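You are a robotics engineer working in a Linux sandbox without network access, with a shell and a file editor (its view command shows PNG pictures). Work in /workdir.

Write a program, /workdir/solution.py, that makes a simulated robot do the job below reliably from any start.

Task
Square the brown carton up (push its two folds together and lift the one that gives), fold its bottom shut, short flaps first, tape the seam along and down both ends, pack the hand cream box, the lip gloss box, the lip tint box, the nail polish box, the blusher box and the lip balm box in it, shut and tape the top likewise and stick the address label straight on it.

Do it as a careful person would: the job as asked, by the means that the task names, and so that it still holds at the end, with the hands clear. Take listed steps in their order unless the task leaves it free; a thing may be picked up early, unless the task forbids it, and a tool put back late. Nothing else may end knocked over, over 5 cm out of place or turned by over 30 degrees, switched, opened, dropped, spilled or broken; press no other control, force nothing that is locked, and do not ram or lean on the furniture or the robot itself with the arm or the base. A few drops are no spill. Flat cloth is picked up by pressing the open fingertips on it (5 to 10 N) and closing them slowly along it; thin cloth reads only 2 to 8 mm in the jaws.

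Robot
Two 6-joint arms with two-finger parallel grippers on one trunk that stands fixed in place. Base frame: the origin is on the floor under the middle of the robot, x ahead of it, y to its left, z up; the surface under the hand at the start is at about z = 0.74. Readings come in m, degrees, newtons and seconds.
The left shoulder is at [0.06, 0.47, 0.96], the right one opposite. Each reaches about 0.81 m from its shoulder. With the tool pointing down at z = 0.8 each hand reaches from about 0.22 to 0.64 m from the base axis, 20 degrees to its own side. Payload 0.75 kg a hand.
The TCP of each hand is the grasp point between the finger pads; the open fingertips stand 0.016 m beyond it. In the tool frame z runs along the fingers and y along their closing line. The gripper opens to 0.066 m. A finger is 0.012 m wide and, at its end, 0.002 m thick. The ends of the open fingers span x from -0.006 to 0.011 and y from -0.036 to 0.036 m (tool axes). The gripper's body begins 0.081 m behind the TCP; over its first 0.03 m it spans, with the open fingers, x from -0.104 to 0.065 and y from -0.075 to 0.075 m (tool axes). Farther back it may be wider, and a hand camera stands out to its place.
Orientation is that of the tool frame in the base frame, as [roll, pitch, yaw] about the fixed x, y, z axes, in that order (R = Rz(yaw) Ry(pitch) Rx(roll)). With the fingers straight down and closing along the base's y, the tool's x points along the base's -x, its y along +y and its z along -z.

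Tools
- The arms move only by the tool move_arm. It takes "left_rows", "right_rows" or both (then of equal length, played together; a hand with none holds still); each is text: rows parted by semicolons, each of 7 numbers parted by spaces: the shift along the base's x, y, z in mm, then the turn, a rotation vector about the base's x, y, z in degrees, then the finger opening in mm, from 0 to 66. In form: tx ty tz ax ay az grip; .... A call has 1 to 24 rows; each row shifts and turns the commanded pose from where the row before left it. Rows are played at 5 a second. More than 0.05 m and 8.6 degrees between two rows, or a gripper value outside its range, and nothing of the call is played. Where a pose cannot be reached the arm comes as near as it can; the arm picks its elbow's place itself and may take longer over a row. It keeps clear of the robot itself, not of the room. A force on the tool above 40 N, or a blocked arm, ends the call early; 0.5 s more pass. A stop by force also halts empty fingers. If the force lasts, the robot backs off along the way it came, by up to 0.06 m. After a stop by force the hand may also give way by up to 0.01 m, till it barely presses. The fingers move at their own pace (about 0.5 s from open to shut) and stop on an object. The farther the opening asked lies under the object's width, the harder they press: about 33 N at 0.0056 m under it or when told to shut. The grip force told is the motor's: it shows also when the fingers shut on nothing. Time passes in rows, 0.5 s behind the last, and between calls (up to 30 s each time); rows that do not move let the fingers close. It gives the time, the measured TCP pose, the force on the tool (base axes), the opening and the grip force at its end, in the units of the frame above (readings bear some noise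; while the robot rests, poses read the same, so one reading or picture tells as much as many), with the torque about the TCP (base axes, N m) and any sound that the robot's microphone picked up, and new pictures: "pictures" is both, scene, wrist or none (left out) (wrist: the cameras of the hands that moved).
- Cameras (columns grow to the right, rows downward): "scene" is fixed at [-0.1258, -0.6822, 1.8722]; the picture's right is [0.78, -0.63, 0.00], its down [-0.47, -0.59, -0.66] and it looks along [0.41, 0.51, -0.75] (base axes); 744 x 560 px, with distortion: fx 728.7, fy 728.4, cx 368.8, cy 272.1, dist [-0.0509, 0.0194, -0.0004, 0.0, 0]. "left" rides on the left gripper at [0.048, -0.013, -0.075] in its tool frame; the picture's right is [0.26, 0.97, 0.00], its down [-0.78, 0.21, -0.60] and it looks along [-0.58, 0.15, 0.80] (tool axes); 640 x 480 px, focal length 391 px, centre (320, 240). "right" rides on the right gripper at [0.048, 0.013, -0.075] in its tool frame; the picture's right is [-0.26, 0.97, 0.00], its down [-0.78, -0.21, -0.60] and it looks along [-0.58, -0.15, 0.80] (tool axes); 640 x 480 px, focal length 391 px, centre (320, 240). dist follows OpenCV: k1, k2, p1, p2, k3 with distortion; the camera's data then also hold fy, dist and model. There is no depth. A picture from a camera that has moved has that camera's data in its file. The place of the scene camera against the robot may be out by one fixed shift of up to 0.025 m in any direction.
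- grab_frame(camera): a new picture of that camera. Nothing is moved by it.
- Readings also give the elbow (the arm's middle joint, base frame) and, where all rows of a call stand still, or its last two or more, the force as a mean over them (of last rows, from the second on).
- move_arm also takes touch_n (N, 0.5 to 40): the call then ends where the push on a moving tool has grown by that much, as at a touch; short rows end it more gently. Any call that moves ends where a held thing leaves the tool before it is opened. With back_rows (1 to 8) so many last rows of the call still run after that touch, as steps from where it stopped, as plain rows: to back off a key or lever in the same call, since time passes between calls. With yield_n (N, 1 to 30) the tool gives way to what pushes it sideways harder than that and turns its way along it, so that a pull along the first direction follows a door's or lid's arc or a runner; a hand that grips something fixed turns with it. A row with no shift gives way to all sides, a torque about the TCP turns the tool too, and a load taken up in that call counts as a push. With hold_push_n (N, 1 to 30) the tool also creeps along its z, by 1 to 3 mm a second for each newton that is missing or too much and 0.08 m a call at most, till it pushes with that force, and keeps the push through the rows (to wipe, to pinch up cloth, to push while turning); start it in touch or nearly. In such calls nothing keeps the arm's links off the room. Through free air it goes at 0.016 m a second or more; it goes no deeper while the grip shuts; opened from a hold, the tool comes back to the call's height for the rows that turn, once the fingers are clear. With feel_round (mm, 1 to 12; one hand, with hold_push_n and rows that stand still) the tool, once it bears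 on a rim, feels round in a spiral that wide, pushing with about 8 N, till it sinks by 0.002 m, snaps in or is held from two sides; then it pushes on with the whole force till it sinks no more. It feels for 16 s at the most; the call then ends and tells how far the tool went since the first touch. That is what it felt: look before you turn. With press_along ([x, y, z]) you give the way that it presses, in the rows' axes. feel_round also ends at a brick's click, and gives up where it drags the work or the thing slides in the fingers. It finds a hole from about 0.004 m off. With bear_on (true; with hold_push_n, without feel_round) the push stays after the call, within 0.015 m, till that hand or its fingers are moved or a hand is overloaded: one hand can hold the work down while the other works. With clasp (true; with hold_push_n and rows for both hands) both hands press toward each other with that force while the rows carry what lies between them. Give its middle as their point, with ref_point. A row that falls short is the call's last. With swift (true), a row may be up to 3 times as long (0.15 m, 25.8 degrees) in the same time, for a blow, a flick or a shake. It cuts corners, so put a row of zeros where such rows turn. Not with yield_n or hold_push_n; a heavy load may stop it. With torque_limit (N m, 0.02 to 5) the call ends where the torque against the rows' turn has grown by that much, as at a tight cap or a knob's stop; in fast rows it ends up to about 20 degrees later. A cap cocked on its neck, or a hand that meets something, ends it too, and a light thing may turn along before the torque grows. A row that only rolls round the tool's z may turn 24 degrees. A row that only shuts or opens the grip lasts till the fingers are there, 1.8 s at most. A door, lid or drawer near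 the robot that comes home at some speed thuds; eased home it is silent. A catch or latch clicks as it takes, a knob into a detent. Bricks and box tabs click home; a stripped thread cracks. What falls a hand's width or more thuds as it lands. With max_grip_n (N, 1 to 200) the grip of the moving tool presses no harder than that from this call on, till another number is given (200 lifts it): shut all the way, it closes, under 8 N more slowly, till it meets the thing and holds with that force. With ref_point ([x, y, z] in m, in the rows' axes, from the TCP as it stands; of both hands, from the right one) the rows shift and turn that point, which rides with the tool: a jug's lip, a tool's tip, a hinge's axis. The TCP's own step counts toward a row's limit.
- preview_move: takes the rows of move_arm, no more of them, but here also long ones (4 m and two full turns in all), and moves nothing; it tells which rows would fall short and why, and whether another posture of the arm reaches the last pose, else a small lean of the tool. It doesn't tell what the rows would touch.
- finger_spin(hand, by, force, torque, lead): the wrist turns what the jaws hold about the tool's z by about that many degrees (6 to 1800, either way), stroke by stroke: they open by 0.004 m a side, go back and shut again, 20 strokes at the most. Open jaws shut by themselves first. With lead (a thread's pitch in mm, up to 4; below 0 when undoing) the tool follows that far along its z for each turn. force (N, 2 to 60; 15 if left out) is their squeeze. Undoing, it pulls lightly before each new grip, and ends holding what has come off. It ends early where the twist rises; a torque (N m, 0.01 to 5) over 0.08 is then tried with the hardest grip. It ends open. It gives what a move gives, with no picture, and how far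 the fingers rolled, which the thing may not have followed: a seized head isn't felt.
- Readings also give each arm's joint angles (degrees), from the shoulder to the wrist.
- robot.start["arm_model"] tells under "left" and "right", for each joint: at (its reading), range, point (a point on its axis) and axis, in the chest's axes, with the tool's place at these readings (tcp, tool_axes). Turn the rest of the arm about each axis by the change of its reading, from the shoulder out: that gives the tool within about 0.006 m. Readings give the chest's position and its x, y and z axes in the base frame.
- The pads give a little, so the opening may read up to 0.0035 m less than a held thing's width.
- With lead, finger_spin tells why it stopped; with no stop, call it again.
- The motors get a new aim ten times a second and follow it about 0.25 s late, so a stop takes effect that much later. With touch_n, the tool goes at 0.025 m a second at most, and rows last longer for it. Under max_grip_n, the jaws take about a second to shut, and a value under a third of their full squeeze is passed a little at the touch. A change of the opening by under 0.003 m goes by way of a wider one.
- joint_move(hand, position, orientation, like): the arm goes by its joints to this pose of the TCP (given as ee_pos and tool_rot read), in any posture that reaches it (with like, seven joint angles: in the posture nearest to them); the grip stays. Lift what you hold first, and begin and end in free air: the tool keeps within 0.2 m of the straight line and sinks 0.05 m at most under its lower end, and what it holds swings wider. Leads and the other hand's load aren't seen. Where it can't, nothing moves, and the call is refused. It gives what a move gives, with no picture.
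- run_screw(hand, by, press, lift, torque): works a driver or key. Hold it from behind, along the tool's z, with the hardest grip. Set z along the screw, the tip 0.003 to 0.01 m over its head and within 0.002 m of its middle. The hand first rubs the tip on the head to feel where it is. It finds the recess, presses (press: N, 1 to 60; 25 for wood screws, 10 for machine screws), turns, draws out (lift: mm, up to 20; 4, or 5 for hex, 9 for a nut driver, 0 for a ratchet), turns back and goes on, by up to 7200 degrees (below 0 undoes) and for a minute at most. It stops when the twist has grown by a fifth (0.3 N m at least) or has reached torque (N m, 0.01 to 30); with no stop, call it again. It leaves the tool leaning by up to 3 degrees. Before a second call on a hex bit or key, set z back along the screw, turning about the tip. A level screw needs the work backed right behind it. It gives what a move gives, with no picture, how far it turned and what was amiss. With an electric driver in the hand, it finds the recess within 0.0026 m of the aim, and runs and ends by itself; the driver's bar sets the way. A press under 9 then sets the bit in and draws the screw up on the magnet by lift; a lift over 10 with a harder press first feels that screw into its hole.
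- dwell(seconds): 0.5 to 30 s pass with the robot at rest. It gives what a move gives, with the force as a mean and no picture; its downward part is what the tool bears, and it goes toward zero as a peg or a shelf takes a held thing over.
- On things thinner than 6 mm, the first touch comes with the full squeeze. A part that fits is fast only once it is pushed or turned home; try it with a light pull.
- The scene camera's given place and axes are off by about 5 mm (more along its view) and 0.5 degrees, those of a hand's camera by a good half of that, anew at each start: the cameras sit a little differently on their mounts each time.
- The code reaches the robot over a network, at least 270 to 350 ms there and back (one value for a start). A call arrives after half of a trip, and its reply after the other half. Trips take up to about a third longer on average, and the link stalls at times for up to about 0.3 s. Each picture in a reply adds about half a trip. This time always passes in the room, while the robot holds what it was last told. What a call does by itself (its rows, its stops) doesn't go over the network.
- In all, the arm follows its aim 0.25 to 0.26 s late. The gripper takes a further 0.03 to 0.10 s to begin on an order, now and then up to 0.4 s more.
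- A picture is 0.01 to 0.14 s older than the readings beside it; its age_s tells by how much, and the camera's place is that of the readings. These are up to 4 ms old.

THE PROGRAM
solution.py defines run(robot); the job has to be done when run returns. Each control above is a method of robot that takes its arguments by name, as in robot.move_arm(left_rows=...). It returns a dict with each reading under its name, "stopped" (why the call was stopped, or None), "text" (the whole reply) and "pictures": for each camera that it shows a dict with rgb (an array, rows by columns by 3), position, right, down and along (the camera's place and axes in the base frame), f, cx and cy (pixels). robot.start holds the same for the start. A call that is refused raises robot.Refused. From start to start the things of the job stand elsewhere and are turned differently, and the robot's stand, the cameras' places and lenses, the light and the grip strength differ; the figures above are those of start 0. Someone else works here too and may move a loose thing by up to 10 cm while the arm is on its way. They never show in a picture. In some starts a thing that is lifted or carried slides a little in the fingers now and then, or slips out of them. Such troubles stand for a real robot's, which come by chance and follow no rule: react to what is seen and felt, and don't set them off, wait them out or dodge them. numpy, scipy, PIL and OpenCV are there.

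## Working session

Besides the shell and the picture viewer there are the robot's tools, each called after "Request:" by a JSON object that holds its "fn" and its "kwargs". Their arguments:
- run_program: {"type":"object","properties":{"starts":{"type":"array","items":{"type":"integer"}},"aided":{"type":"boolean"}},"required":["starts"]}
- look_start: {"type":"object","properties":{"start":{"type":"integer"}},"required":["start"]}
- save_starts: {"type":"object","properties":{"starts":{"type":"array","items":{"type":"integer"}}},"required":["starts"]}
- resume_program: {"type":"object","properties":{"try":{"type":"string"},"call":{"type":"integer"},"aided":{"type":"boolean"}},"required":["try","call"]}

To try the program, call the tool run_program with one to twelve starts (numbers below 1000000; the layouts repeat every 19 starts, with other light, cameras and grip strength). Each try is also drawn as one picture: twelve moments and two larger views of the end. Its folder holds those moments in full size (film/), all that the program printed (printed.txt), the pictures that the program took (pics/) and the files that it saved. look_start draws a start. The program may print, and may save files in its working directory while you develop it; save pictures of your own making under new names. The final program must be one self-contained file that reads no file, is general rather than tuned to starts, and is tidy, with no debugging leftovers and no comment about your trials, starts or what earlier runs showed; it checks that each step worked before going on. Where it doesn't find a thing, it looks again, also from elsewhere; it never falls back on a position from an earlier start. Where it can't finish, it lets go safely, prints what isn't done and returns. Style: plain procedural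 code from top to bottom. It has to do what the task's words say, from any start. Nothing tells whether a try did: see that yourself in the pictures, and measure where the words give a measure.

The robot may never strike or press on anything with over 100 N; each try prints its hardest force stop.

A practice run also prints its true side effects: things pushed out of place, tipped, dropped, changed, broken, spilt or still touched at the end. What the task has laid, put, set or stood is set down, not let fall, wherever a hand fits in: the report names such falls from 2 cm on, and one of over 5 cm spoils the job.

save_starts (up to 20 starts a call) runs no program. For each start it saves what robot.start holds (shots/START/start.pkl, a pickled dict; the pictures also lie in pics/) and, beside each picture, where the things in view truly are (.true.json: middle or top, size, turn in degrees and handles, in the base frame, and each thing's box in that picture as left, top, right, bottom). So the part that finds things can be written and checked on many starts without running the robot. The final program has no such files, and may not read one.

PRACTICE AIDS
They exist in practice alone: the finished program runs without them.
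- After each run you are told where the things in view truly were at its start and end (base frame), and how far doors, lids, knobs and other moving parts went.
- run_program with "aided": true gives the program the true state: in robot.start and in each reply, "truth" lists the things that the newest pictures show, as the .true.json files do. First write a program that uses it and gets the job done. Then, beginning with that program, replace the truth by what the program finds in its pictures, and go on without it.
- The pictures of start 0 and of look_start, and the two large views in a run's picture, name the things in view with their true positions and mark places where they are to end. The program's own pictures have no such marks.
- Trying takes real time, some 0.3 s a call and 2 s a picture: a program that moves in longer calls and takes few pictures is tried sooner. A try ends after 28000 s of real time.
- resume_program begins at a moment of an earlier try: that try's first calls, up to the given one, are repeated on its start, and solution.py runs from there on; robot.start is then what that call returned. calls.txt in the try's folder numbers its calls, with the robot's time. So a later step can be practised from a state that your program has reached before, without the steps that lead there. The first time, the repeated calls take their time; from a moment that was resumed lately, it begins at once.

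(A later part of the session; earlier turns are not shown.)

```bash
cd /workdir/dev; ls; wc -l [a-m]_*.py y_dev.py; cat mk.sh allmock.sh
```

```text
a_base.py
all_things.json
allmock.sh
b_vision.py
bak0
c_plan.py
cal1.pkl
cal1.py
cal2.py
crop.py
d_edges.py
e1.py
e2.py
e3.py
e_survey.py
f.sh
f_see.py
fit1.py
fit1b.py
fit1c.py
fit2.py
g_handle.py
gq.py
h_square.py
i_tape.py
j_pack.py
k_label.py
kin0.py
l_things.py
last.sh
lay.py
lib0.py
lib1.py
m_job.py
mk.sh
mock.py
mock_stubs.txt
mont.py
o.sh
off.py
old_a_base.txt
old_h_square.txt
ov1.py
ov2.py
ov3.py
p.sh
shrink.py
t1.py
t2.py
things11.json
tips.py
tq.py
vis.py
vt.py
wide.json
x1.py
x10.py
x11.py
x12.py
x13.py
x14.py
x15.py
x16.py
x17.py
x18.py
x19.py
x2.py
x20.py
x21.py
x22.py
x23.py
x24.py
x25.py
x26.py
x27.py
x28.py
x29.py
x3.py
x30.py
x31.py
x32.py
x33.py
x34.py
x35.py
x36.py
x37.py
x38.py
x4.py
x40.py
x41.py
x5.py
x6.py
x7.py
x8.py
x9.py
y_dev.py
z1.py
z10.py
z11.py
z12.py
z13.py
z14.py
z2.py
z20.py
z21.py
z22.py
z23.py
z3.py
z30.py
z31.py
z32.py
z33.py
z34.py
z35.py
z36.py
z37.py
z38.py
z39.py
z4.py
z5.py
z6.py
z7.py
z8.py
z9.py
z_g1.py
z_g2.py
z_k.py
z_sag.py
z_t1.py
z_t2.py
   350 a_base.py
   327 b_vision.py
   240 c_plan.py
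    85 d_edges.py
    75 e_survey.py
    66 f_see.py
   231 g_handle.py
   240 h_square.py
   334 i_tape.py
   167 j_pack.py
    95 k_label.py
   249 l_things.py
    41 m_job.py
   231 y_dev.py
  2731 total
#!/bin/bash
cd /workdir/dev; cat [a-m]_*.py y_dev.py $1 > ../solution.py; python3 -c "import ast;ast.parse(open('/workdir/solution.py').read())"
#!/bin/bash
cd /workdir/dev
one(){ MD=/tmp/mock$1 timeout 200 python3 mock.py $1 > /tmp/mock_$1.txt 2>&1; }
export -f one
echo ${@:-$(seq 0 18)} | tr ' ' '\n' | xargs -P 2 -I{} bash -c 'one {}'
for k in ${@:-$(seq 0 18)}; do echo "$k: $(grep -v 'raise_fold\|^cand\|  why' /tmp/mock_$k.txt | sed 's/Not done: \([^;]*\).*/[\1]/; s/taping place/TP/; s/now -1.000//; s/drag to.*//; s/0.74 *\]/]/; s/CKPT end//' | uniq | tr -s ' \n' ' ' | cut -c1-420)"; done
```

```bash
cd /workdir/dev; ./mk.sh x40.py; time (GAMMA=48 timeout 560 ./allmock.sh 2>&1 | tail -60)
```

```text
0:  TP [ 0.385 -0.006 ] 150 room 0.015 TP [0.385 0.006 ] 150 room 0.015 call 420 t 1060.8 packgap 0.107 cpu ['0', '0', '2', '1', '1', '1', '4', '1', '1', '1'] 
1:  TP [ 0.385 -0.006 ] 150 room 0.015 TP [0.385 0.006 ] 150 room 0.015 call 419 t 1057.3 packgap 0.124 cpu ['0', '0', '1', '1', '1', '1', '3', '1', '1', '0'] 
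2: TP [ 0.385 -0.006 ] 150 room 0.015 TP [0.385 0.006 ] 150 room 0.015 call 423 t 1052.5 packgap 0.133 cpu ['0', '0', '2', '2', '1', '1', '3', '2', '1', '1'] 
3:  TP [ 0.385 -0.006 ] 150 room 0.015 TP [0.385 0.006 ] 150 room 0.015 call 403 t 1012.1 packgap 0.124 cpu ['0', '0', '2', '1', '1', '1', '3', '1', '1', '1'] 
4:  TP [ 0.385 -0.006 ] 150 room 0.015 TP [0.385 0.006 ] 150 room 0.015 call 416 t 1047.1 packgap 0.067 cpu ['0', '0', '2', '1', '1', '1', '3', '1', '1', '1'] 
5:  TP [ 0.385 -0.006 ] 150 room 0.015 TP [0.385 0.006 ] 150 room 0.015 call 415 t 1038.5 packgap 0.120 cpu ['0', '0', '2', '1', '1', '1', '3', '1', '1', '0'] 
6:  TP [0.37 0.006 ] 150 room 0.005 TP [0.385 0.018 ] 150 room 0.015 call 405 t 1017.8 packgap 0.116 cpu ['0', '0', '2', '2', '1', '1', '3', '1', '1', '1'] 
7:  TP [ 0.385 -0.006 ] 150 room 0.015 TP [0.385 0.006 ] 150 room 0.015 call 415 t 1037.7 packgap 0.128 cpu ['0', '0', '2', '1', '1', '1', '3', '1', '1', '1'] 
8:  TP [ 0.385 -0.018 ] 150 room 0.015 call 428 t 1075.1 packgap 0.131 cpu ['0', '0', '2', '1', '1', '1', '4', '1', '1', '1'] 
9:  TP [ 0.385 -0.006 ] 150 room 0.015 TP [0.385 0.006 ] 150 room 0.015 call 424 t 1083.2 packgap 0.131 cpu ['0', '0', '3', '2', '1', '1', '2', '1', '1', '1'] 
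10:  TP [ 0.385 -0.018 ] 150 room 0.015 call 433 t 1093.1 packgap 0.131 cpu ['0', '0', '2', '1', '1', '1', '2', '1', '1', '0'] 
11:  TP [ 0.385 -0.006 ] 150 room 0.015 TP [0.385 0.006 ] 150 room 0.015 call 404 t 1014.0 packgap 0.119 cpu ['0', '0', '2', '1', '1', '1', '2', '1', '1', '0'] 
12:  TP [ 0.385 -0.006 ] 150 room 0.015 TP [0.385 0.006 ] 150 room 0.015 call 406 t 1026.8 packgap 0.117 cpu ['0', '0', '2', '1', '1', '1', '3', '1', '1', '1'] 
13:  TP [0.37 0.006 ] 150 room 0.005 TP [0.385 0.018 ] 150 room 0.015 call 409 t 1029.7 packgap 0.118 cpu ['0', '0', '2', '2', '1', '1', '3', '1', '1', '1'] 
14:  TP [ 0.385 -0.006 ] 150 room 0.015 TP [0.385 0.006 ] 150 room 0.015 call 404 t 1015.6 packgap 0.119 cpu ['0', '0', '2', '1', '1', '1', '3', '2', '1', '1'] 
15:  TP [ 0.385 -0.006 ] 150 room 0.015 TP [0.385 0.006 ] 150 room 0.015 call 416 t 1045.6 packgap 0.120 cpu ['0', '0', '2', '1', '1', '1', '4', '1', '0', '1'] 
16:  TP [0.37 0.006 ] 150 room 0.005 TP [0.385 0.018 ] 150 room 0.015 call 401 t 1005.9 packgap 0.114 cpu ['0', '0', '2', '2', '1', '1', '3', '1', '1', '1'] 
17:  TP [ 0.385 -0.006 ] 150 room 0.015 TP [0.385 0.006 ] 150 room 0.015 call 402 t 1003.8 packgap 0.119 cpu ['0', '0', '2', '1', '1', '1', '2', '1', '0', '0'] 
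18:  TP [ 0.385 -0.006 ] 150 room 0.015 TP [0.385 0.006 ] 150 room 0.015 call 402 t 1000.4 packgap 0.118 cpu ['0', '0', '1', '1', '1', '1', '3', '1', '1', '1'] 
real	1m59.743s
user	3m44.707s
sys	0m2.687s
```

```bash
cd /workdir/dev; cat a_base.py b_vision.py
```

```text
import cv2
import numpy as np
from scipy.ndimage import map_coordinates
from scipy.optimize import minimize
from scipy.spatial.transform import Rotation

TABLE = 0.74
HANDS = ("left", "right")
SIDE = {"left": 1.0, "right": -1.0}
EX, EY, EZ = np.eye(3)
rad, deg, norm = np.radians, np.degrees, np.linalg.norm

# What the program knows at the moment: last reply, commands, calibration, things.
S = {}


class Unfinished(Exception):
    """A step did not work out and cannot be made good."""


# ---------------------------------------------------------------- geometry

def vec(*v):
    return np.array(v, float)


def unit(v):
    return np.asarray(v, float) / norm(v)


def wrap(a):
    return (a + np.pi) % (2 * np.pi) - np.pi


def turn(v):
    return Rotation.from_rotvec(v).as_matrix()


def turn_of(R):
    return Rotation.from_matrix(R).as_rotvec()


def rot_y(a):
    c, s = np.cos(a), np.sin(a)
    return np.array([[c, 0, s], [0, 1, 0], [-s, 0, c]])


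def rot_z(a):
    c, s = np.cos(a), np.sin(a)
    return np.array([[c, -s, 0], [s, c, 0], [0, 0, 1]])


def heading(a):
    return vec(np.cos(a), np.sin(a), 0)


def bearing(v):
    return np.arctan2(v[1], v[0])


def tool(z, x=None, y=None):
    """Tool axes with the fingers along z and either x or y as near as may be to the one given."""
    z = unit(z)
    x = unit(np.cross(y, z)) if x is None else unit(x - z * np.dot(x, z))
    return np.column_stack([x, np.cross(z, x), z])


def shifted(pose, by):
    return pose[0] + by, pose[1]


def tip_pose(point, R, local=(0.003, 0, 0.016)):
    """The tool pose that has a point of the fingertips at the given place."""
    return point - R @ np.array(local), R


# ---------------------------------------------------------------- arm model

SHOULDER = {h: vec(0.06, 0.47 * SIDE[h], 0.96) for h in HANDS}
JOINT_SIGN = {"left": vec(-1, 1, 1, -1, 1, -1), "right": np.ones(6)}
LIMITS = rad([[-120, 120], [-80, 64], [30, 165], [-164, 164], [10, 116], [-166, 166]])
UPPER_ARM, FOREARM, HAND = vec(0.0595, 0, 0.3), 0.3, 0.1997
SAG = rad([0, 1.0, 1.15, 4.2, 3.2, 0])
FRICTION = rad([0.12, 0.53, 0.35, 0.17, 0.2, 0.18])
STIFFNESS = vec(65, 400, 340, 70, 130, 10)
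TIP = 0.016


def chain(hand, q):
    """TCP, tool axes, and a point on and the direction of each joint's axis."""
    base = rot_z(q[0])
    upper = base @ rot_y(q[1])
    fore = upper @ rot_y(q[2])
    rolled = fore @ rot_z(q[3])
    R = rolled @ rot_y(q[4]) @ rot_z(q[5])
    elbow = SHOULDER[hand] + upper @ UPPER_ARM
    wrist = elbow + FOREARM * fore[:, 2]
    points = np.array([SHOULDER[hand], SHOULDER[hand], elbow, wrist, wrist, wrist])
    axes = np.array([EZ, base[:, 1], base[:, 1], fore[:, 2], rolled[:, 1], R[:, 2]])
    return wrist + HAND * R[:, 2], R, points, axes


def fk(hand, q):
    return chain(hand, q)[:2]


def solve(hand, p, R, branch=1):
    """Joint angles that put the tool at p, R, whatever their limits, or None beyond the reach."""
    w = p - HAND * R[:, 2] - SHOULDER[hand]
    upper = norm(UPPER_ARM)
    c = (w @ w - upper ** 2 - FOREARM ** 2) / (2 * upper * FOREARM)
    if abs(c) > 1:
        return None
    bend, crook = np.arccos(c), np.arctan2(UPPER_ARM[0], UPPER_ARM[2])
    lift = np.arctan2(norm(w[:2]), w[2]) - crook
    lift -= np.arctan2(FOREARM * np.sin(bend), upper + FOREARM * c)
    M = (rot_z(bearing(w)) @ rot_y(lift + bend + crook)).T @ R
    return vec(bearing(w), lift, bend + crook, np.arctan2(branch * M[1, 2], branch * M[0, 2]),
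               branch * np.arccos(np.clip(M[2, 2], -1, 1)), np.arctan2(branch * M[2, 1], -branch * M[2, 0]))


def room_in_joints(q):
    """How far the joints are from their limits, the stretched elbow and the straight wrist."""
    return -1.0 if q is None else min((q - LIMITS[:, 0]).min(), (LIMITS[:, 1] - q).min())


def ik(hand, p, R, slack=0.0):
    q = solve(hand, p, R)
    return q if room_in_joints(q) > -slack else None


def sag(hand, q):
    """How far each joint hangs beyond its command under the arm's own weight."""
    p, R, points, axes = chain(hand, q)
    masses = ((points[2], 1.0, 2), (points[3], 1.0, 3), (p - 0.1 * R[:, 2], 0.8, 6))
    load = np.zeros(6)
    for at, mass, joints in masses:
        load[:joints] -= mass * np.cross(axes, at - points)[:joints, 2]
    return SAG * load


def give(hand, q, force):
    """How far each joint gives way when the fingertips push with a force."""
    p, R, points, axes = chain(hand, q)
    return np.cross(axes, p + TIP * R[:, 2] - points) @ force / STIFFNESS


def read_pose(hand, reply):
    R = Rotation.from_euler("xyz", reply[hand + "_tool_rot"], degrees=True).as_matrix()
    return np.array(reply[hand + "_ee_pos"], float), R


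def read_joints(hand, reply):
    q = rad(np.delete(reply[hand + "_joint angles"], 2)) * JOINT_SIGN[hand]
    finer = solve(hand, *read_pose(hand, reply), 1 if q[4] > 0 else -1)
    return finer if finer is not None and np.abs(finer - q).max() < 0.01 else q


def joints(hand):
    return read_joints(hand, S["reply"]) + S["offset"][hand]


def where(hand):
    """The tool's true pose, by the last reading and the calibration."""
    return fk(hand, joints(hand))


def aim(hand):
    """The pose the tool was last sent to."""
    return fk(hand, S["q"][hand])


def width(hand):
    return S["reply"][hand + "_width"]


def holds(hand, size):
    """Whether the fingers have stopped on a thing of this width."""
    return -0.007 < width(hand) - size < 0.004


def lag(hand):
    """How far the tool is from where it was sent."""
    return where(hand)[0] - aim(hand)[0]


# ---------------------------------------------------------------- motion

def call(name, **arguments):
    """Call a control. Readings that its reply lacks are kept from the one before."""
    S["reply"] = {**S["reply"], "pictures": {}, "heard": "", **getattr(S["robot"], name)(**arguments)}
    S["heard"] += " %s" % S["reply"]["heard"] if S["reply"]["heard"] else ""
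    return S["reply"]


def command_pose(hand, q):
    """The command that brings the joints to q in spite of offset, sag and friction."""
    drag = np.clip(S["drag"][hand] + (q - S["q"][hand]) / rad(0.25), -1, 1)
    S["drag"][hand], S["q"][hand] = drag, q
    extra = FRICTION * drag + give(hand, q, S["push"][hand]) - sag(hand, q)
    return fk(hand, q - S["offset"][hand] + extra)


def row_text(hand, q, grip):
    (p0, R0), (p1, R1) = S["command"][hand], command_pose(hand, q)
    shift, swing = p1 - p0, turn_of(R1 @ R0.T)
    shift *= min(1, 0.0495 / max(norm(shift), 1e-9))
    swing *= min(1, rad(8.5) / max(norm(swing), 1e-9))
    S["command"][hand], S["grip"][hand] = (p0 + shift, turn(swing) @ R0), grip
    return " ".join("%.3f" % v for v in (*shift * 1000, *deg(swing), grip * 1000))


def take_stop(hands):
    """After a stop the robot's command is near the measured pose."""
    for h in hands:
        S["command"][h], S["q"][h], S["drag"][h] = read_pose(h, S["reply"]), joints(h), np.zeros(6)
    S["unsure"] = set(HANDS)


def trim(hand):
    """In free air, what the tool is off its aim tells where the robot's command truly stands."""
    share = 1.0 if hand in S["unsure"] else 0.5
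    S["unsure"].discard(hand)
    (p0, R0), (p1, R1), (p, R) = aim(hand), where(hand), S["command"][hand]
    S["command"][hand] = p + share * (p1 - p0), turn(share * turn_of(R1 @ R0.T)) @ R


def play(tracks, pictures=None, **options):
    """Play a list of (joints, opening) for each hand. False if the robot stopped on the way."""
    count = max(len(t) for t in tracks.values())
    for start in range(0, count, 24):
        span = range(start, min(start + 24, count))
        rows = {h + "_rows": ";".join(row_text(h, *t[min(k, len(t) - 1)]) for k in span)
                for h, t in tracks.items()}
        if pictures and span[-1] == count - 1:
            rows["pictures"] = pictures
        reply = call("move_arm", **rows, **options)
        if reply["stopped"] or "out of reach" in reply["text"]:
            take_stop(tracks)
            return False
    return True


def between(a, b, t):
    return a[0] + (b[0] - a[0]) * t, turn(turn_of(b[1] @ a[1].T) * t) @ a[1]


def rows_needed(a, b, speed):
    angle = deg(norm(turn_of(b[1] @ a[1].T)))
    return int(np.ceil(max(norm(b[0] - a[0]) / (speed * 0.2), angle / min(7.0, speed * 60), 1)))


def track_through(hand, poses, slack=0.0):
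    """Joint angles along the poses, or None if they do not follow each other within the limits."""
    track = []
    for p, R in poses:
        q = ik(hand, p, R, slack)
        if q is None or (track and np.abs(q - track[-1]).max() > 1.0):
            return None
        track.append(q)
    return track


def within_reach(hand, pose):
    """A pose that is just out of reach, drawn in toward the shoulder."""
    arm = pose[0] - HAND * pose[1][:, 2] - SHOULDER[hand]
    return shifted(pose, -unit(arm) * np.clip(norm(arm) - 0.598, 0, 0.012))


def move(paths, speed=0.1, grip=None, rest=0, **options):
    """Move the hands in step, in straight lines through their lists of poses."""
    last = {h: aim(h) for h in paths}
    poses = {h: [] for h in paths}
    for k in range(max(len(p) for p in paths.values())):
        goal = {h: p[min(k, len(p) - 1)] for h, p in paths.items()}
        count = max(rows_needed(last[h], goal[h], speed) for h in paths)
        for h in paths:
            poses[h] += [within_reach(h, between(last[h], goal[h], (i + 1) / count)) for i in range(count)]
        last = goal
    tracks = {}
    for h in paths:
        track = track_through(h, [aim(h)] + poses[h] + poses[h][-1:] * rest, rad(5))
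        if track is None:
            raise Unfinished("the %s hand cannot reach %s" % (h, np.round(last[h][0], 2)))
        opening = (grip or {}).get(h, S["grip"][h])
        tracks[h] = [(q, opening) for q in track[1:]]
    return play(tracks, **options)


def set_grip(hand, opening, rest=2, **options):
    return play({hand: [(S["q"][hand], opening)] * (1 + rest)}, **options)


def relax():
    S["push"] = {h: np.zeros(3) for h in HANDS}


def joint_line(hand, q0, q1, step=0.04):
    count = max(1, int(np.abs(q1 - q0).max() / rad(14)))
    for _ in range(60):
        track = [q0 + (q1 - q0) * k / count for k in range(count + 1)]
        poses = [fk(hand, q) for q in track]
        if all(norm(b[0] - a[0]) < step and norm(turn_of(b[1] @ a[1].T)) < rad(7.3)
               for a, b in zip(poses, poses[1:])):
            break
        count += 1 + count // 10
    return track[1:]


def joint_track(hand, stations):
    track = [S["q"][hand]]
    for q in stations:
        track += joint_line(hand, track[-1], q)
    return track[1:]


def swing(goals, grip=None, rest=0, **options):
    """Move the hands by their joints, in straight lines through their lists of postures."""
    tracks = {h: joint_track(h, stations) + stations[-1:] * rest for h, stations in goals.items()}
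    return play({h: [(q, (grip or {}).get(h, S["grip"][h])) for q in t] for h, t in tracks.items()}, **options)


def jump(hand, q):
    """Let the robot find its own way to a posture; this also makes its command known."""
    before = {key: S[key][hand] for key in ("q", "drag")}
    p, R = command_pose(hand, q)
    try:
        call("joint_move", hand=hand, position=p.tolist(),
             orientation=Rotation.from_matrix(R).as_euler("xyz", degrees=True).tolist(),
             like=np.insert(deg(q * JOINT_SIGN[hand]), 2, 0).tolist())
    except S["robot"].Refused:
        S["q"][hand], S["drag"][hand] = before["q"], before["drag"]
        return False
    S["command"][hand] = p, R
    S["unsure"].discard(hand)
    if S["reply"]["stopped"]:
        take_stop([hand])
    return not S["reply"]["stopped"]


def begin(robot):
    S.clear()
    S.update(robot=robot, reply=robot.start, heard="", command={}, q={}, drag={},
             grip={h: 0.066 for h in HANDS}, offset={h: np.zeros(6) for h in HANDS},
             push={h: np.zeros(3) for h in HANDS},
             things={}, goods={}, source={}, fingers={}, whites={h: [] for h in HANDS},
             held={h: np.zeros((0, 4)) for h in HANDS},
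             mount={c: np.zeros(6) for c in HANDS + ("scene",)})
    take_stop(HANDS)


# ---------------------------------------------------------------- cameras

CAMERA_AT = {h: vec(0.0483, -0.0128 * SIDE[h], -0.075) for h in HANDS}
CAMERA_AXES = {h: tool(vec(-0.577, 0.153 * SIDE[h], 0.802), x=vec(0.256 * SIDE[h], 0.967, 0)) for h in HANDS}
FINGER_CORNERS = np.array([[0.008, -0.0337, TIP], [0.008, 0.0337, TIP]])


def shot_of(name, reply):
    """A picture with what is needed to tell later where its camera truly was."""
    picture = reply["pictures"][name]
    u, _, v = np.linalg.svd(np.column_stack([picture[k] for k in ("right", "down", "along")]))
    rgb = np.asarray(picture["rgb"])
    logs = np.log(cv2.GaussianBlur(rgb.astype(np.float32), (0, 0), 0.9) + 2)
    shot = {"name": name, "rgb": rgb, "at": np.array(picture["position"], float), "axes": u @ v,
            "f": vec(picture["f"], picture.get("fy", picture["f"])), "centre": vec(picture["cx"], picture["cy"]),
            "dist": np.array(picture.get("dist", np.zeros(5)), float), "light": logs.mean(2),
            "red": logs[..., 0] - 1.3 * logs[..., 1] + 0.3 * logs[..., 2], "warm": logs[..., 0] - logs[..., 2],
            "q": {h: read_joints(h, reply) for h in HANDS}, "width": {h: reply[h + "_width"] for h in HANDS}}
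    shot["camera"] = camera(shot)
    return shot


def snap(name):
    last = S["reply"]
    return shot_of(name, last if name in (last.get("pictures") or {}) else call("grab_frame", camera=name))


def camera(shot, offset=None, mount=None):
    """The true place and axes of a picture's camera, with its lens."""
    name = shot["name"]
    mount = S["mount"][name] if mount is None else mount
    if name == "scene":
        at, axes = shot["at"] + mount[:3], turn(mount[3:]) @ shot["axes"]
    else:
        p0, R0 = fk(name, shot["q"][name])
        p1, R1 = fk(name, shot["q"][name] + (S["offset"][name] if offset is None else offset))
        at = p1 + R1 @ (R0.T @ (shot["at"] - p0) + mount[:3])
        axes = R1 @ turn(mount[3:]) @ R0.T @ shot["axes"]
    return {"at": at, "axes": axes, "f": shot["f"], "centre": shot["centre"], "dist": shot["dist"]}


def project(cam, points):
    d = (np.asarray(points) - cam["at"]) @ cam["axes"]
    xy = d[..., :2] / np.maximum(d[..., 2:], 1e-3)
    r2 = np.minimum((xy ** 2).sum(-1, keepdims=True), 1.5)
    return cam["centre"] + cam["f"] * xy * (1 + cam["dist"][0] * r2 + cam["dist"][1] * r2 ** 2)


def on_level(cam, pixels, z):
    """Where the rays through these pixels meet the level plane at height z."""
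    xy = (np.asarray(pixels, float) - cam["centre"]) / cam["f"]
    xy = xy / (1 + cam["dist"][0] * (xy ** 2).sum(-1, keepdims=True))
    rays = np.concatenate([xy, np.ones_like(xy[..., :1])], -1) @ cam["axes"].T
    return cam["at"] + rays * (z - cam["at"][2]) / rays[..., 2:]


def sample(image, pixels, outside=np.nan):
    return map_coordinates(image, [pixels[..., 1], pixels[..., 0]], order=1, cval=outside, output=np.float32)


def view_pose(hand, eye, target, roll=0.0):
    """Tool pose that has the camera at eye and the target in the clear part of its picture."""
    along = unit(target - eye)
    outward = heading(bearing(eye - SHOULDER[hand]) + roll)
    R = tool(along, y=outward + 0.5 * EZ) @ turn(-0.13 * EX) @ CAMERA_AXES[hand].T
    return eye - R @ CAMERA_AT[hand], R


def dark_mask(shot):
    """Pixels that show the robot, the floor or other large dark and colourless things."""
    if "dark" not in shot:
        level = np.percentile(shot["light"], 85)
        dark = (shot["light"] < level - 1.5) | ((shot["light"] < level - 0.75) & (shot["warm"] < 0.33))
        size = 5 if shot["name"] == "scene" else 11
        dark = cv2.morphologyEx(dark.astype(np.uint8), cv2.MORPH_OPEN, np.ones((size, size)))
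        shot["dark"] = cv2.dilate(dark, np.ones((5, 5))).astype(np.float32)
    return shot["dark"]


def least_squares(residuals, x, sigma, x0=None, steps=4):
    """Gauss-Newton with a Cauchy loss on the residuals and a normal prior around x0."""
    x0 = x.copy() if x0 is None else x0
    free = np.nonzero(sigma > 0)[0]
    for _ in range(steps):
        r = residuals(x)
        J = np.column_stack([(residuals(x + np.eye(len(x))[k] * 1e-5) - r) / 1e-5 for k in free])
        w = 1 / (1 + r ** 2)
        H = J.T @ (J * w[:, None]) + np.diag(sigma[free] ** -2.0)
        x = x.copy()
        x[free] -= np.linalg.solve(H, J.T @ (w * r) + (x - x0)[free] / sigma[free] ** 2)
    return x


# ---------------------------------------------------------------- the carton as twelve boards

LONG, SHORT, DEEP, FLAP, BOARD = 0.2, 0.14, 0.096, 0.072, 0.003
FLAT = rad(2.4)


def boards(p, R, shear, flaps):
    """Centres, axes and half sizes of the four walls, the bottom flaps and the top flaps.

    p is the middle of the inner face of the front wall. In R, x runs along that wall to the
    fold that gives, y from bottom to top and z into the carton. Each four go front, right,
    back, left; a flap's angle is 0 in line with its wall and 90 degrees when shut."""
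    up = vec(np.cos(shear), 0, np.sin(shear))
    corner = [-LONG / 2 * EX, LONG / 2 * EX, LONG / 2 * EX + SHORT * up, -LONG / 2 * EX + SHORT * up]
    centres, axes, halves = np.zeros((12, 3)), np.zeros((12, 3, 3)), np.zeros((12, 3))
    for k, along in enumerate((EX, up, -EX, -up)):
        inward = vec(-along[2], 0, along[0])
        length, hinge = ((LONG, DEEP / 2), (SHORT, DEEP / 2 - 0.0035))[k % 2]
        centres[k] = corner[k] + along * length / 2 - inward * BOARD / 2
        axes[k], halves[k] = (along, EY, inward), (length / 2, DEEP / 2, BOARD / 2)
        for n, end in ((k + 4, -EY), (k + 8, EY)):
            c, s = np.cos(flaps[n - 4]), np.sin(flaps[n - 4])
            out = end * c + inward * s
            centres[n] = centres[k] + end * hinge + out * FLAP / 2
            axes[n], halves[n] = (along, out, inward * c - end * s), (length / 2 - BOARD, FLAP / 2, BOARD / 2)
    return p + centres @ R.T, axes @ R.T, halves


def flat_carton(x, y, yaw):
    return boards(vec(x, y, TABLE + BOARD), rot_z(yaw), FLAT, np.zeros(8))


def first_hit(boxes, eye, points):
    """How far along the way from eye to each point (1 is the point) a box is first met."""
    centres, axes, halves = boxes
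    start = np.einsum("bij,bj->bi", axes, eye - centres)[:, None]
    way = (points - eye) @ axes.transpose(0, 2, 1) + 1e-12
    a, b = (-halves[:, None] - start) / way, (halves[:, None] - start) / way
    enter, leave = np.minimum(a, b).max(2), np.maximum(a, b).min(2)
    return np.where((enter < leave) & (leave > 0), enter, np.inf).min(0)


def edge_samples(halves, spacing):
    """Points on the edges of boxes, in each box's own axes: box, point, direction."""
    rows = []
    for k, half in enumerate(halves):
        for i in range(3):
            count = int(2 * half[i] / spacing)
            for a in (-1, 1):
                for b in (-1, 1):
                    for t in (np.arange(count) + 0.5) / max(count, 1) * 2 - 1:
                        rows.append([k, *np.roll([t, a, b], i) * half, i])
    rows = np.array(rows)
    return rows[:, 0].astype(int), rows[:, 1:4], rows[:, 4].astype(int)


def on_boxes(boxes, index, local):
    return boxes[0][index] + np.einsum("ni,nij->nj", local, boxes[1][index])


def outline(boxes, cam, spacing=0.009):
    """Edge points that lie on the boxes' outline in a picture, with the outward normals there."""
    index, local, axis = edge_samples(boxes[2], spacing)
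    points = on_boxes(boxes, index, local)
    out = np.cross(points - cam["at"], boxes[1][index, axis])
    out /= norm(out, axis=1)[:, None] + 1e-12
    free = [np.isinf(first_hit(boxes, cam["at"], points + out * d)) for d in (2e-4, -2e-4)]
    out[free[1]] *= -1
    keep = (free[0] ^ free[1]) & np.isinf(first_hit(boxes, cam["at"], points + out * 0.004))
    keep &= (points - cam["at"]) @ cam["axes"][:, 2] > 0.03
    return index[keep], local[keep], points[keep], boxes[1][index, axis][keep], out[keep]


def profiles(images, cam, points, along, out, reach):
    """Pixels of edge points, unit normals there, and each image sampled along those normals."""
    pixels = project(cam, points)
    t = project(cam, points + along * 1e-4) - pixels
    t /= norm(t, axis=1)[:, None] + 1e-12
    n = t[:, ::-1] * (1, -1)
    n *= np.where(((project(cam, points + out * 1e-4) - pixels) * n).sum(1) < 0, -1, 1)[:, None]
    steps = np.arange(-reach - 3, reach + 4)
    grid = (pixels[:, None, None] + n[:, None, None] * steps[None, :, None, None]
            + t[:, None, None] * np.array([-3, -1, 1, 3])[None, None, :, None])
    return pixels, n, [sample(image, grid).mean(2) for image in images]


def peaks(score):
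    """Sub-pixel place (from the middle) and height of the highest value in each row."""
    score = np.nan_to_num(score)
    rows, k = np.arange(len(score)), np.clip(score.argmax(1), 1, score.shape[1] - 2)
    a, b, c = score[rows, k - 1], score[rows, k], score[rows, k + 1]
    return k + np.clip((a - c) / np.minimum(2 * (a - 2 * b + c), -1e-9), -0.5, 0.5) - score.shape[1] // 2, b


def fall(values):
    """How much the values drop across each place of their rows, three places in from the ends."""
    return (values[:, 1:-5] + values[:, 2:-4] - values[:, 4:-2] - values[:, 5:-1]) / 2


def flat_matches(shot, cam, boxes, reach):
    """Points of the flat carton's outline and slits, and the lines in the picture they lie on."""
    index, local, points, along, out = outline(boxes, cam)
    own = np.nanmedian(sample(shot["red"], project(cam, on_boxes(boxes, index, local * 0.5))))
    red = np.clip(shot["red"], own - 0.05, own + 0.015)
    pixels, n, (red, dark) = profiles((red, dark_mask(shot)), cam, points, along, out, reach)
    shift, height = peaks(fall(red) * (dark[:, :-6] + dark[:, 6:] == 0))
    good = height > 0.009
    slit_index = np.repeat([6, 10], 10)
    slit_local = np.tile(np.linspace([0.1, -0.028, 0], [0.1, 0.028, 0], 10), (2, 1))
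    axes = boxes[1][slit_index]
    slit_pixels, m, (light,) = profiles((shot["light"],), cam, on_boxes(boxes, slit_index, slit_local),
                                        axes[:, 1], axes[:, 0], reach + 2)
    slit_shift, depth = peaks(np.minimum(light[:, :-10], light[:, 10:]) - light[:, 5:-5])
    deep = depth > 0.12
    normals = np.vstack([n[good], m[deep]])
    found = np.vstack([(pixels + n * shift[:, None])[good], (slit_pixels + m * slit_shift[:, None])[deep]])
    return (np.concatenate([index[good], slit_index[deep]]), np.vstack([local[good], slit_local[deep]]),
            normals, (found * normals).sum(1))


def misfit(cam, boxes, match):
    index, local, normals, offsets = match
    return (project(cam, on_boxes(boxes, index, local)) * normals).sum(1) - offsets


# ---------------------------------------------------------------- finding the flat carton, calibrating

def table_map(shot, cam, z, cell=0.004):
    """Grid of points over the table, and their pixels in a picture."""
    x, y = np.meshgrid(np.arange(0.08, 0.84, cell), np.arange(-0.5, 0.56, cell), indexing="ij")
    points = np.stack([x, y, np.full_like(x, z)], -1)
    pixels = project(cam, points)
    pixels[(points - cam["at"]) @ cam["axes"][:, 2] < 0.03] = -9
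    return points, pixels


def search_flat(shot, cam, near=None, reach=0.06):
    """Best place (x, y, yaw) of the flat carton in one picture, and how well it fits."""
    points, pixels = table_map(shot, cam, TABLE + 0.009)
    red, warm, light = (sample(shot[k], pixels) for k in ("red", "warm", "light"))
    seen = sample(dark_mask(shot), pixels, 1.0) == 0
    brown = seen & (np.nan_to_num(warm) > 0.6 * np.nanmedian(warm[seen]))
    level = np.median(red[brown])
    red = np.where(seen, np.clip(red, level - 0.06, level + 0.06), np.nan)
    steps = [np.nan_to_num(np.clip(np.roll(red, -1, k) - np.roll(red, 1, k), -0.03, 0.03)) / 0.03 for k in (0, 1)]
    inner = cv2.erode(brown.astype(np.uint8), np.ones((3, 3))) > 0
    groove = cv2.morphologyEx(np.nan_to_num(light), cv2.MORPH_BLACKHAT, np.ones((5, 5))) * inner
    layers = [cv2.GaussianBlur(v.astype(np.float32), (0, 0), 1.2)
              for v in (*steps, np.clip(groove / 0.3, 0, 1), seen & ~brown)]
    u, v = np.meshgrid(*[np.arange(-56, 57) * 0.004] * 2, indexing="ij")
    best = (-np.inf, None)
    for yaw in rad(np.arange(0, 360, 3)) if near is None else near[2] + rad(np.arange(-150 * reach, 151 * reach, 1.5)):
        a, b = u * np.cos(yaw) + v * np.sin(yaw), v * np.cos(yaw) - u * np.sin(yaw)
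        inside = np.clip(np.minimum(0.168 - abs(a), 0.119 - abs(b)) / 0.004 + 0.5, 0, 1)
        slit = np.clip(1 - abs(a + 0.03) / 0.004, 0, 1) * (abs(b) > 0.048) * (abs(b) < 0.116)
        kernels = (*np.gradient(inside), 2 * slit, -0.1 * inside)
        score = sum(cv2.filter2D(m, -1, k.astype(np.float32), borderType=cv2.BORDER_CONSTANT)
                    for m, k in zip(layers, kernels))
        if near is not None:
            score -= 999 * (norm(points - vec(*near[:2], TABLE) - 0.07 * heading(near[2]), axis=-1) > reach)
        k = np.unravel_index(score.argmax(), score.shape)
        if score[k] > best[0]:
            best = (score[k], vec(*(points[k] - 0.07 * heading(yaw))[:2], wrap(yaw)))
    return best[1], best[0]


def match_flat_alone(shot, near):
    """Match the flat carton in one picture whose camera may be a few degrees off."""
    cam = camera(shot)
    boxes = flat_carton(*search_flat(shot, cam, near)[0])
    x, middle = np.zeros(6), boxes[0].mean(0)

    def shifted(x):
        return dict(cam, at=middle + turn(x[3:]) @ (cam["at"] - middle) + x[:3], axes=turn(x[3:]) @ cam["axes"])

    for reach in (12, 8, 5, 3):
        match = flat_matches(shot, shifted(x), boxes, reach)
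        x = least_squares(lambda x: misfit(shifted(x), boxes, match) / (reach / 4), x,
                          vec(0.006, 0.006, 0.006, 0.03, 0.03, 0.03), np.zeros(6), 2)
    return match


def finger_mask(shots):
    """The pixels that a hand's open fingers cover: they are dark in all its pictures."""
    light = np.max([s["light"] - np.percentile(s["light"], 85) for s in shots], 0)
    dark = cv2.morphologyEx((light < -1.0).astype(np.uint8), cv2.MORPH_OPEN, np.ones((5, 5)))
    return cv2.dilate(dark, np.ones((9, 9))).astype(np.float32)


def finger_corners(hand, shots):
    """Pixels of the two open fingertips' upper corners; the fingers are dark in all pictures."""
    light = np.max([s["light"] for s in shots], 0)
    cam, (p, R) = camera(shots[0]), fk(hand, shots[0]["q"][hand] + S["offset"][hand])
    corners = []
    for guess, side in zip(project(cam, p + FINGER_CORNERS @ R.T).astype(int), (1, -1)):
        patch = np.exp(light[guess[1] - 40:guess[1] + 40, guess[0] - 40:guess[0] + 40])
        rows, columns = np.nonzero(patch < np.mean(np.percentile(patch, [5, 60])))
        k = np.argmax(columns * side * (1.0 if side == SIDE[hand] else 0.3) - rows)
        corners.append(guess - 40 + (columns[k], rows[k]))
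    return np.array(corners, float)


def calibrate(shots, place):
    """Joint offsets, camera mounts and the flat carton's place, from several pictures of it."""
    matches = [match_flat_alone(s, place) for s in shots]
    own = {h: [s for s in shots if s["name"] == h] for h in HANDS}
    corners = {h: finger_corners(h, own[h]) for h in HANDS}
    arm = [*rad([1.3, 0.4, 0.4, 2.8, 1.5, 2.8]), *[0.003] * 3, *[0.005] * 3]
    sigma = vec(*arm, *arm, 1, 1, 1)
    x0 = vec(*np.zeros(24), *place)

    def parts(x):
        return {"left": (x[:6], x[6:12]), "right": (x[12:18], x[18:24])}

    def residuals(x, scale):
        boxes, part = flat_carton(*x[24:]), parts(x)
        r = [misfit(camera(s, *part[s["name"]]), boxes, m) / scale for s, m in zip(shots, matches)]
        for h in HANDS:
            p, R = fk(h, own[h][0]["q"][h] + part[h][0])
            seen = project(camera(own[h][0], *part[h]), p + FINGER_CORNERS @ R.T)
            r.append(np.tile((seen - corners[h]).ravel() / (2 * scale), 12))
        return np.concatenate(r)

    x = x0
    for scale in (20, 8, 3):
        x = least_squares(lambda x: residuals(x, scale), x, sigma, x0, 2)
    for reach in (5, 3):
        matches = [flat_matches(s, camera(s, *parts(x)[s["name"]]), flat_carton(*x[24:]), reach) for s in shots]
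        x = least_squares(lambda x: residuals(x, 1.5), x, sigma, x0, 2)
    fits = [np.sum(abs(misfit(camera(s, *parts(x)[s["name"]]), flat_carton(*x[24:]), m)) < 1.5)
            for s, m in zip(shots, matches)]
    return parts(x), x[24:], fits
```

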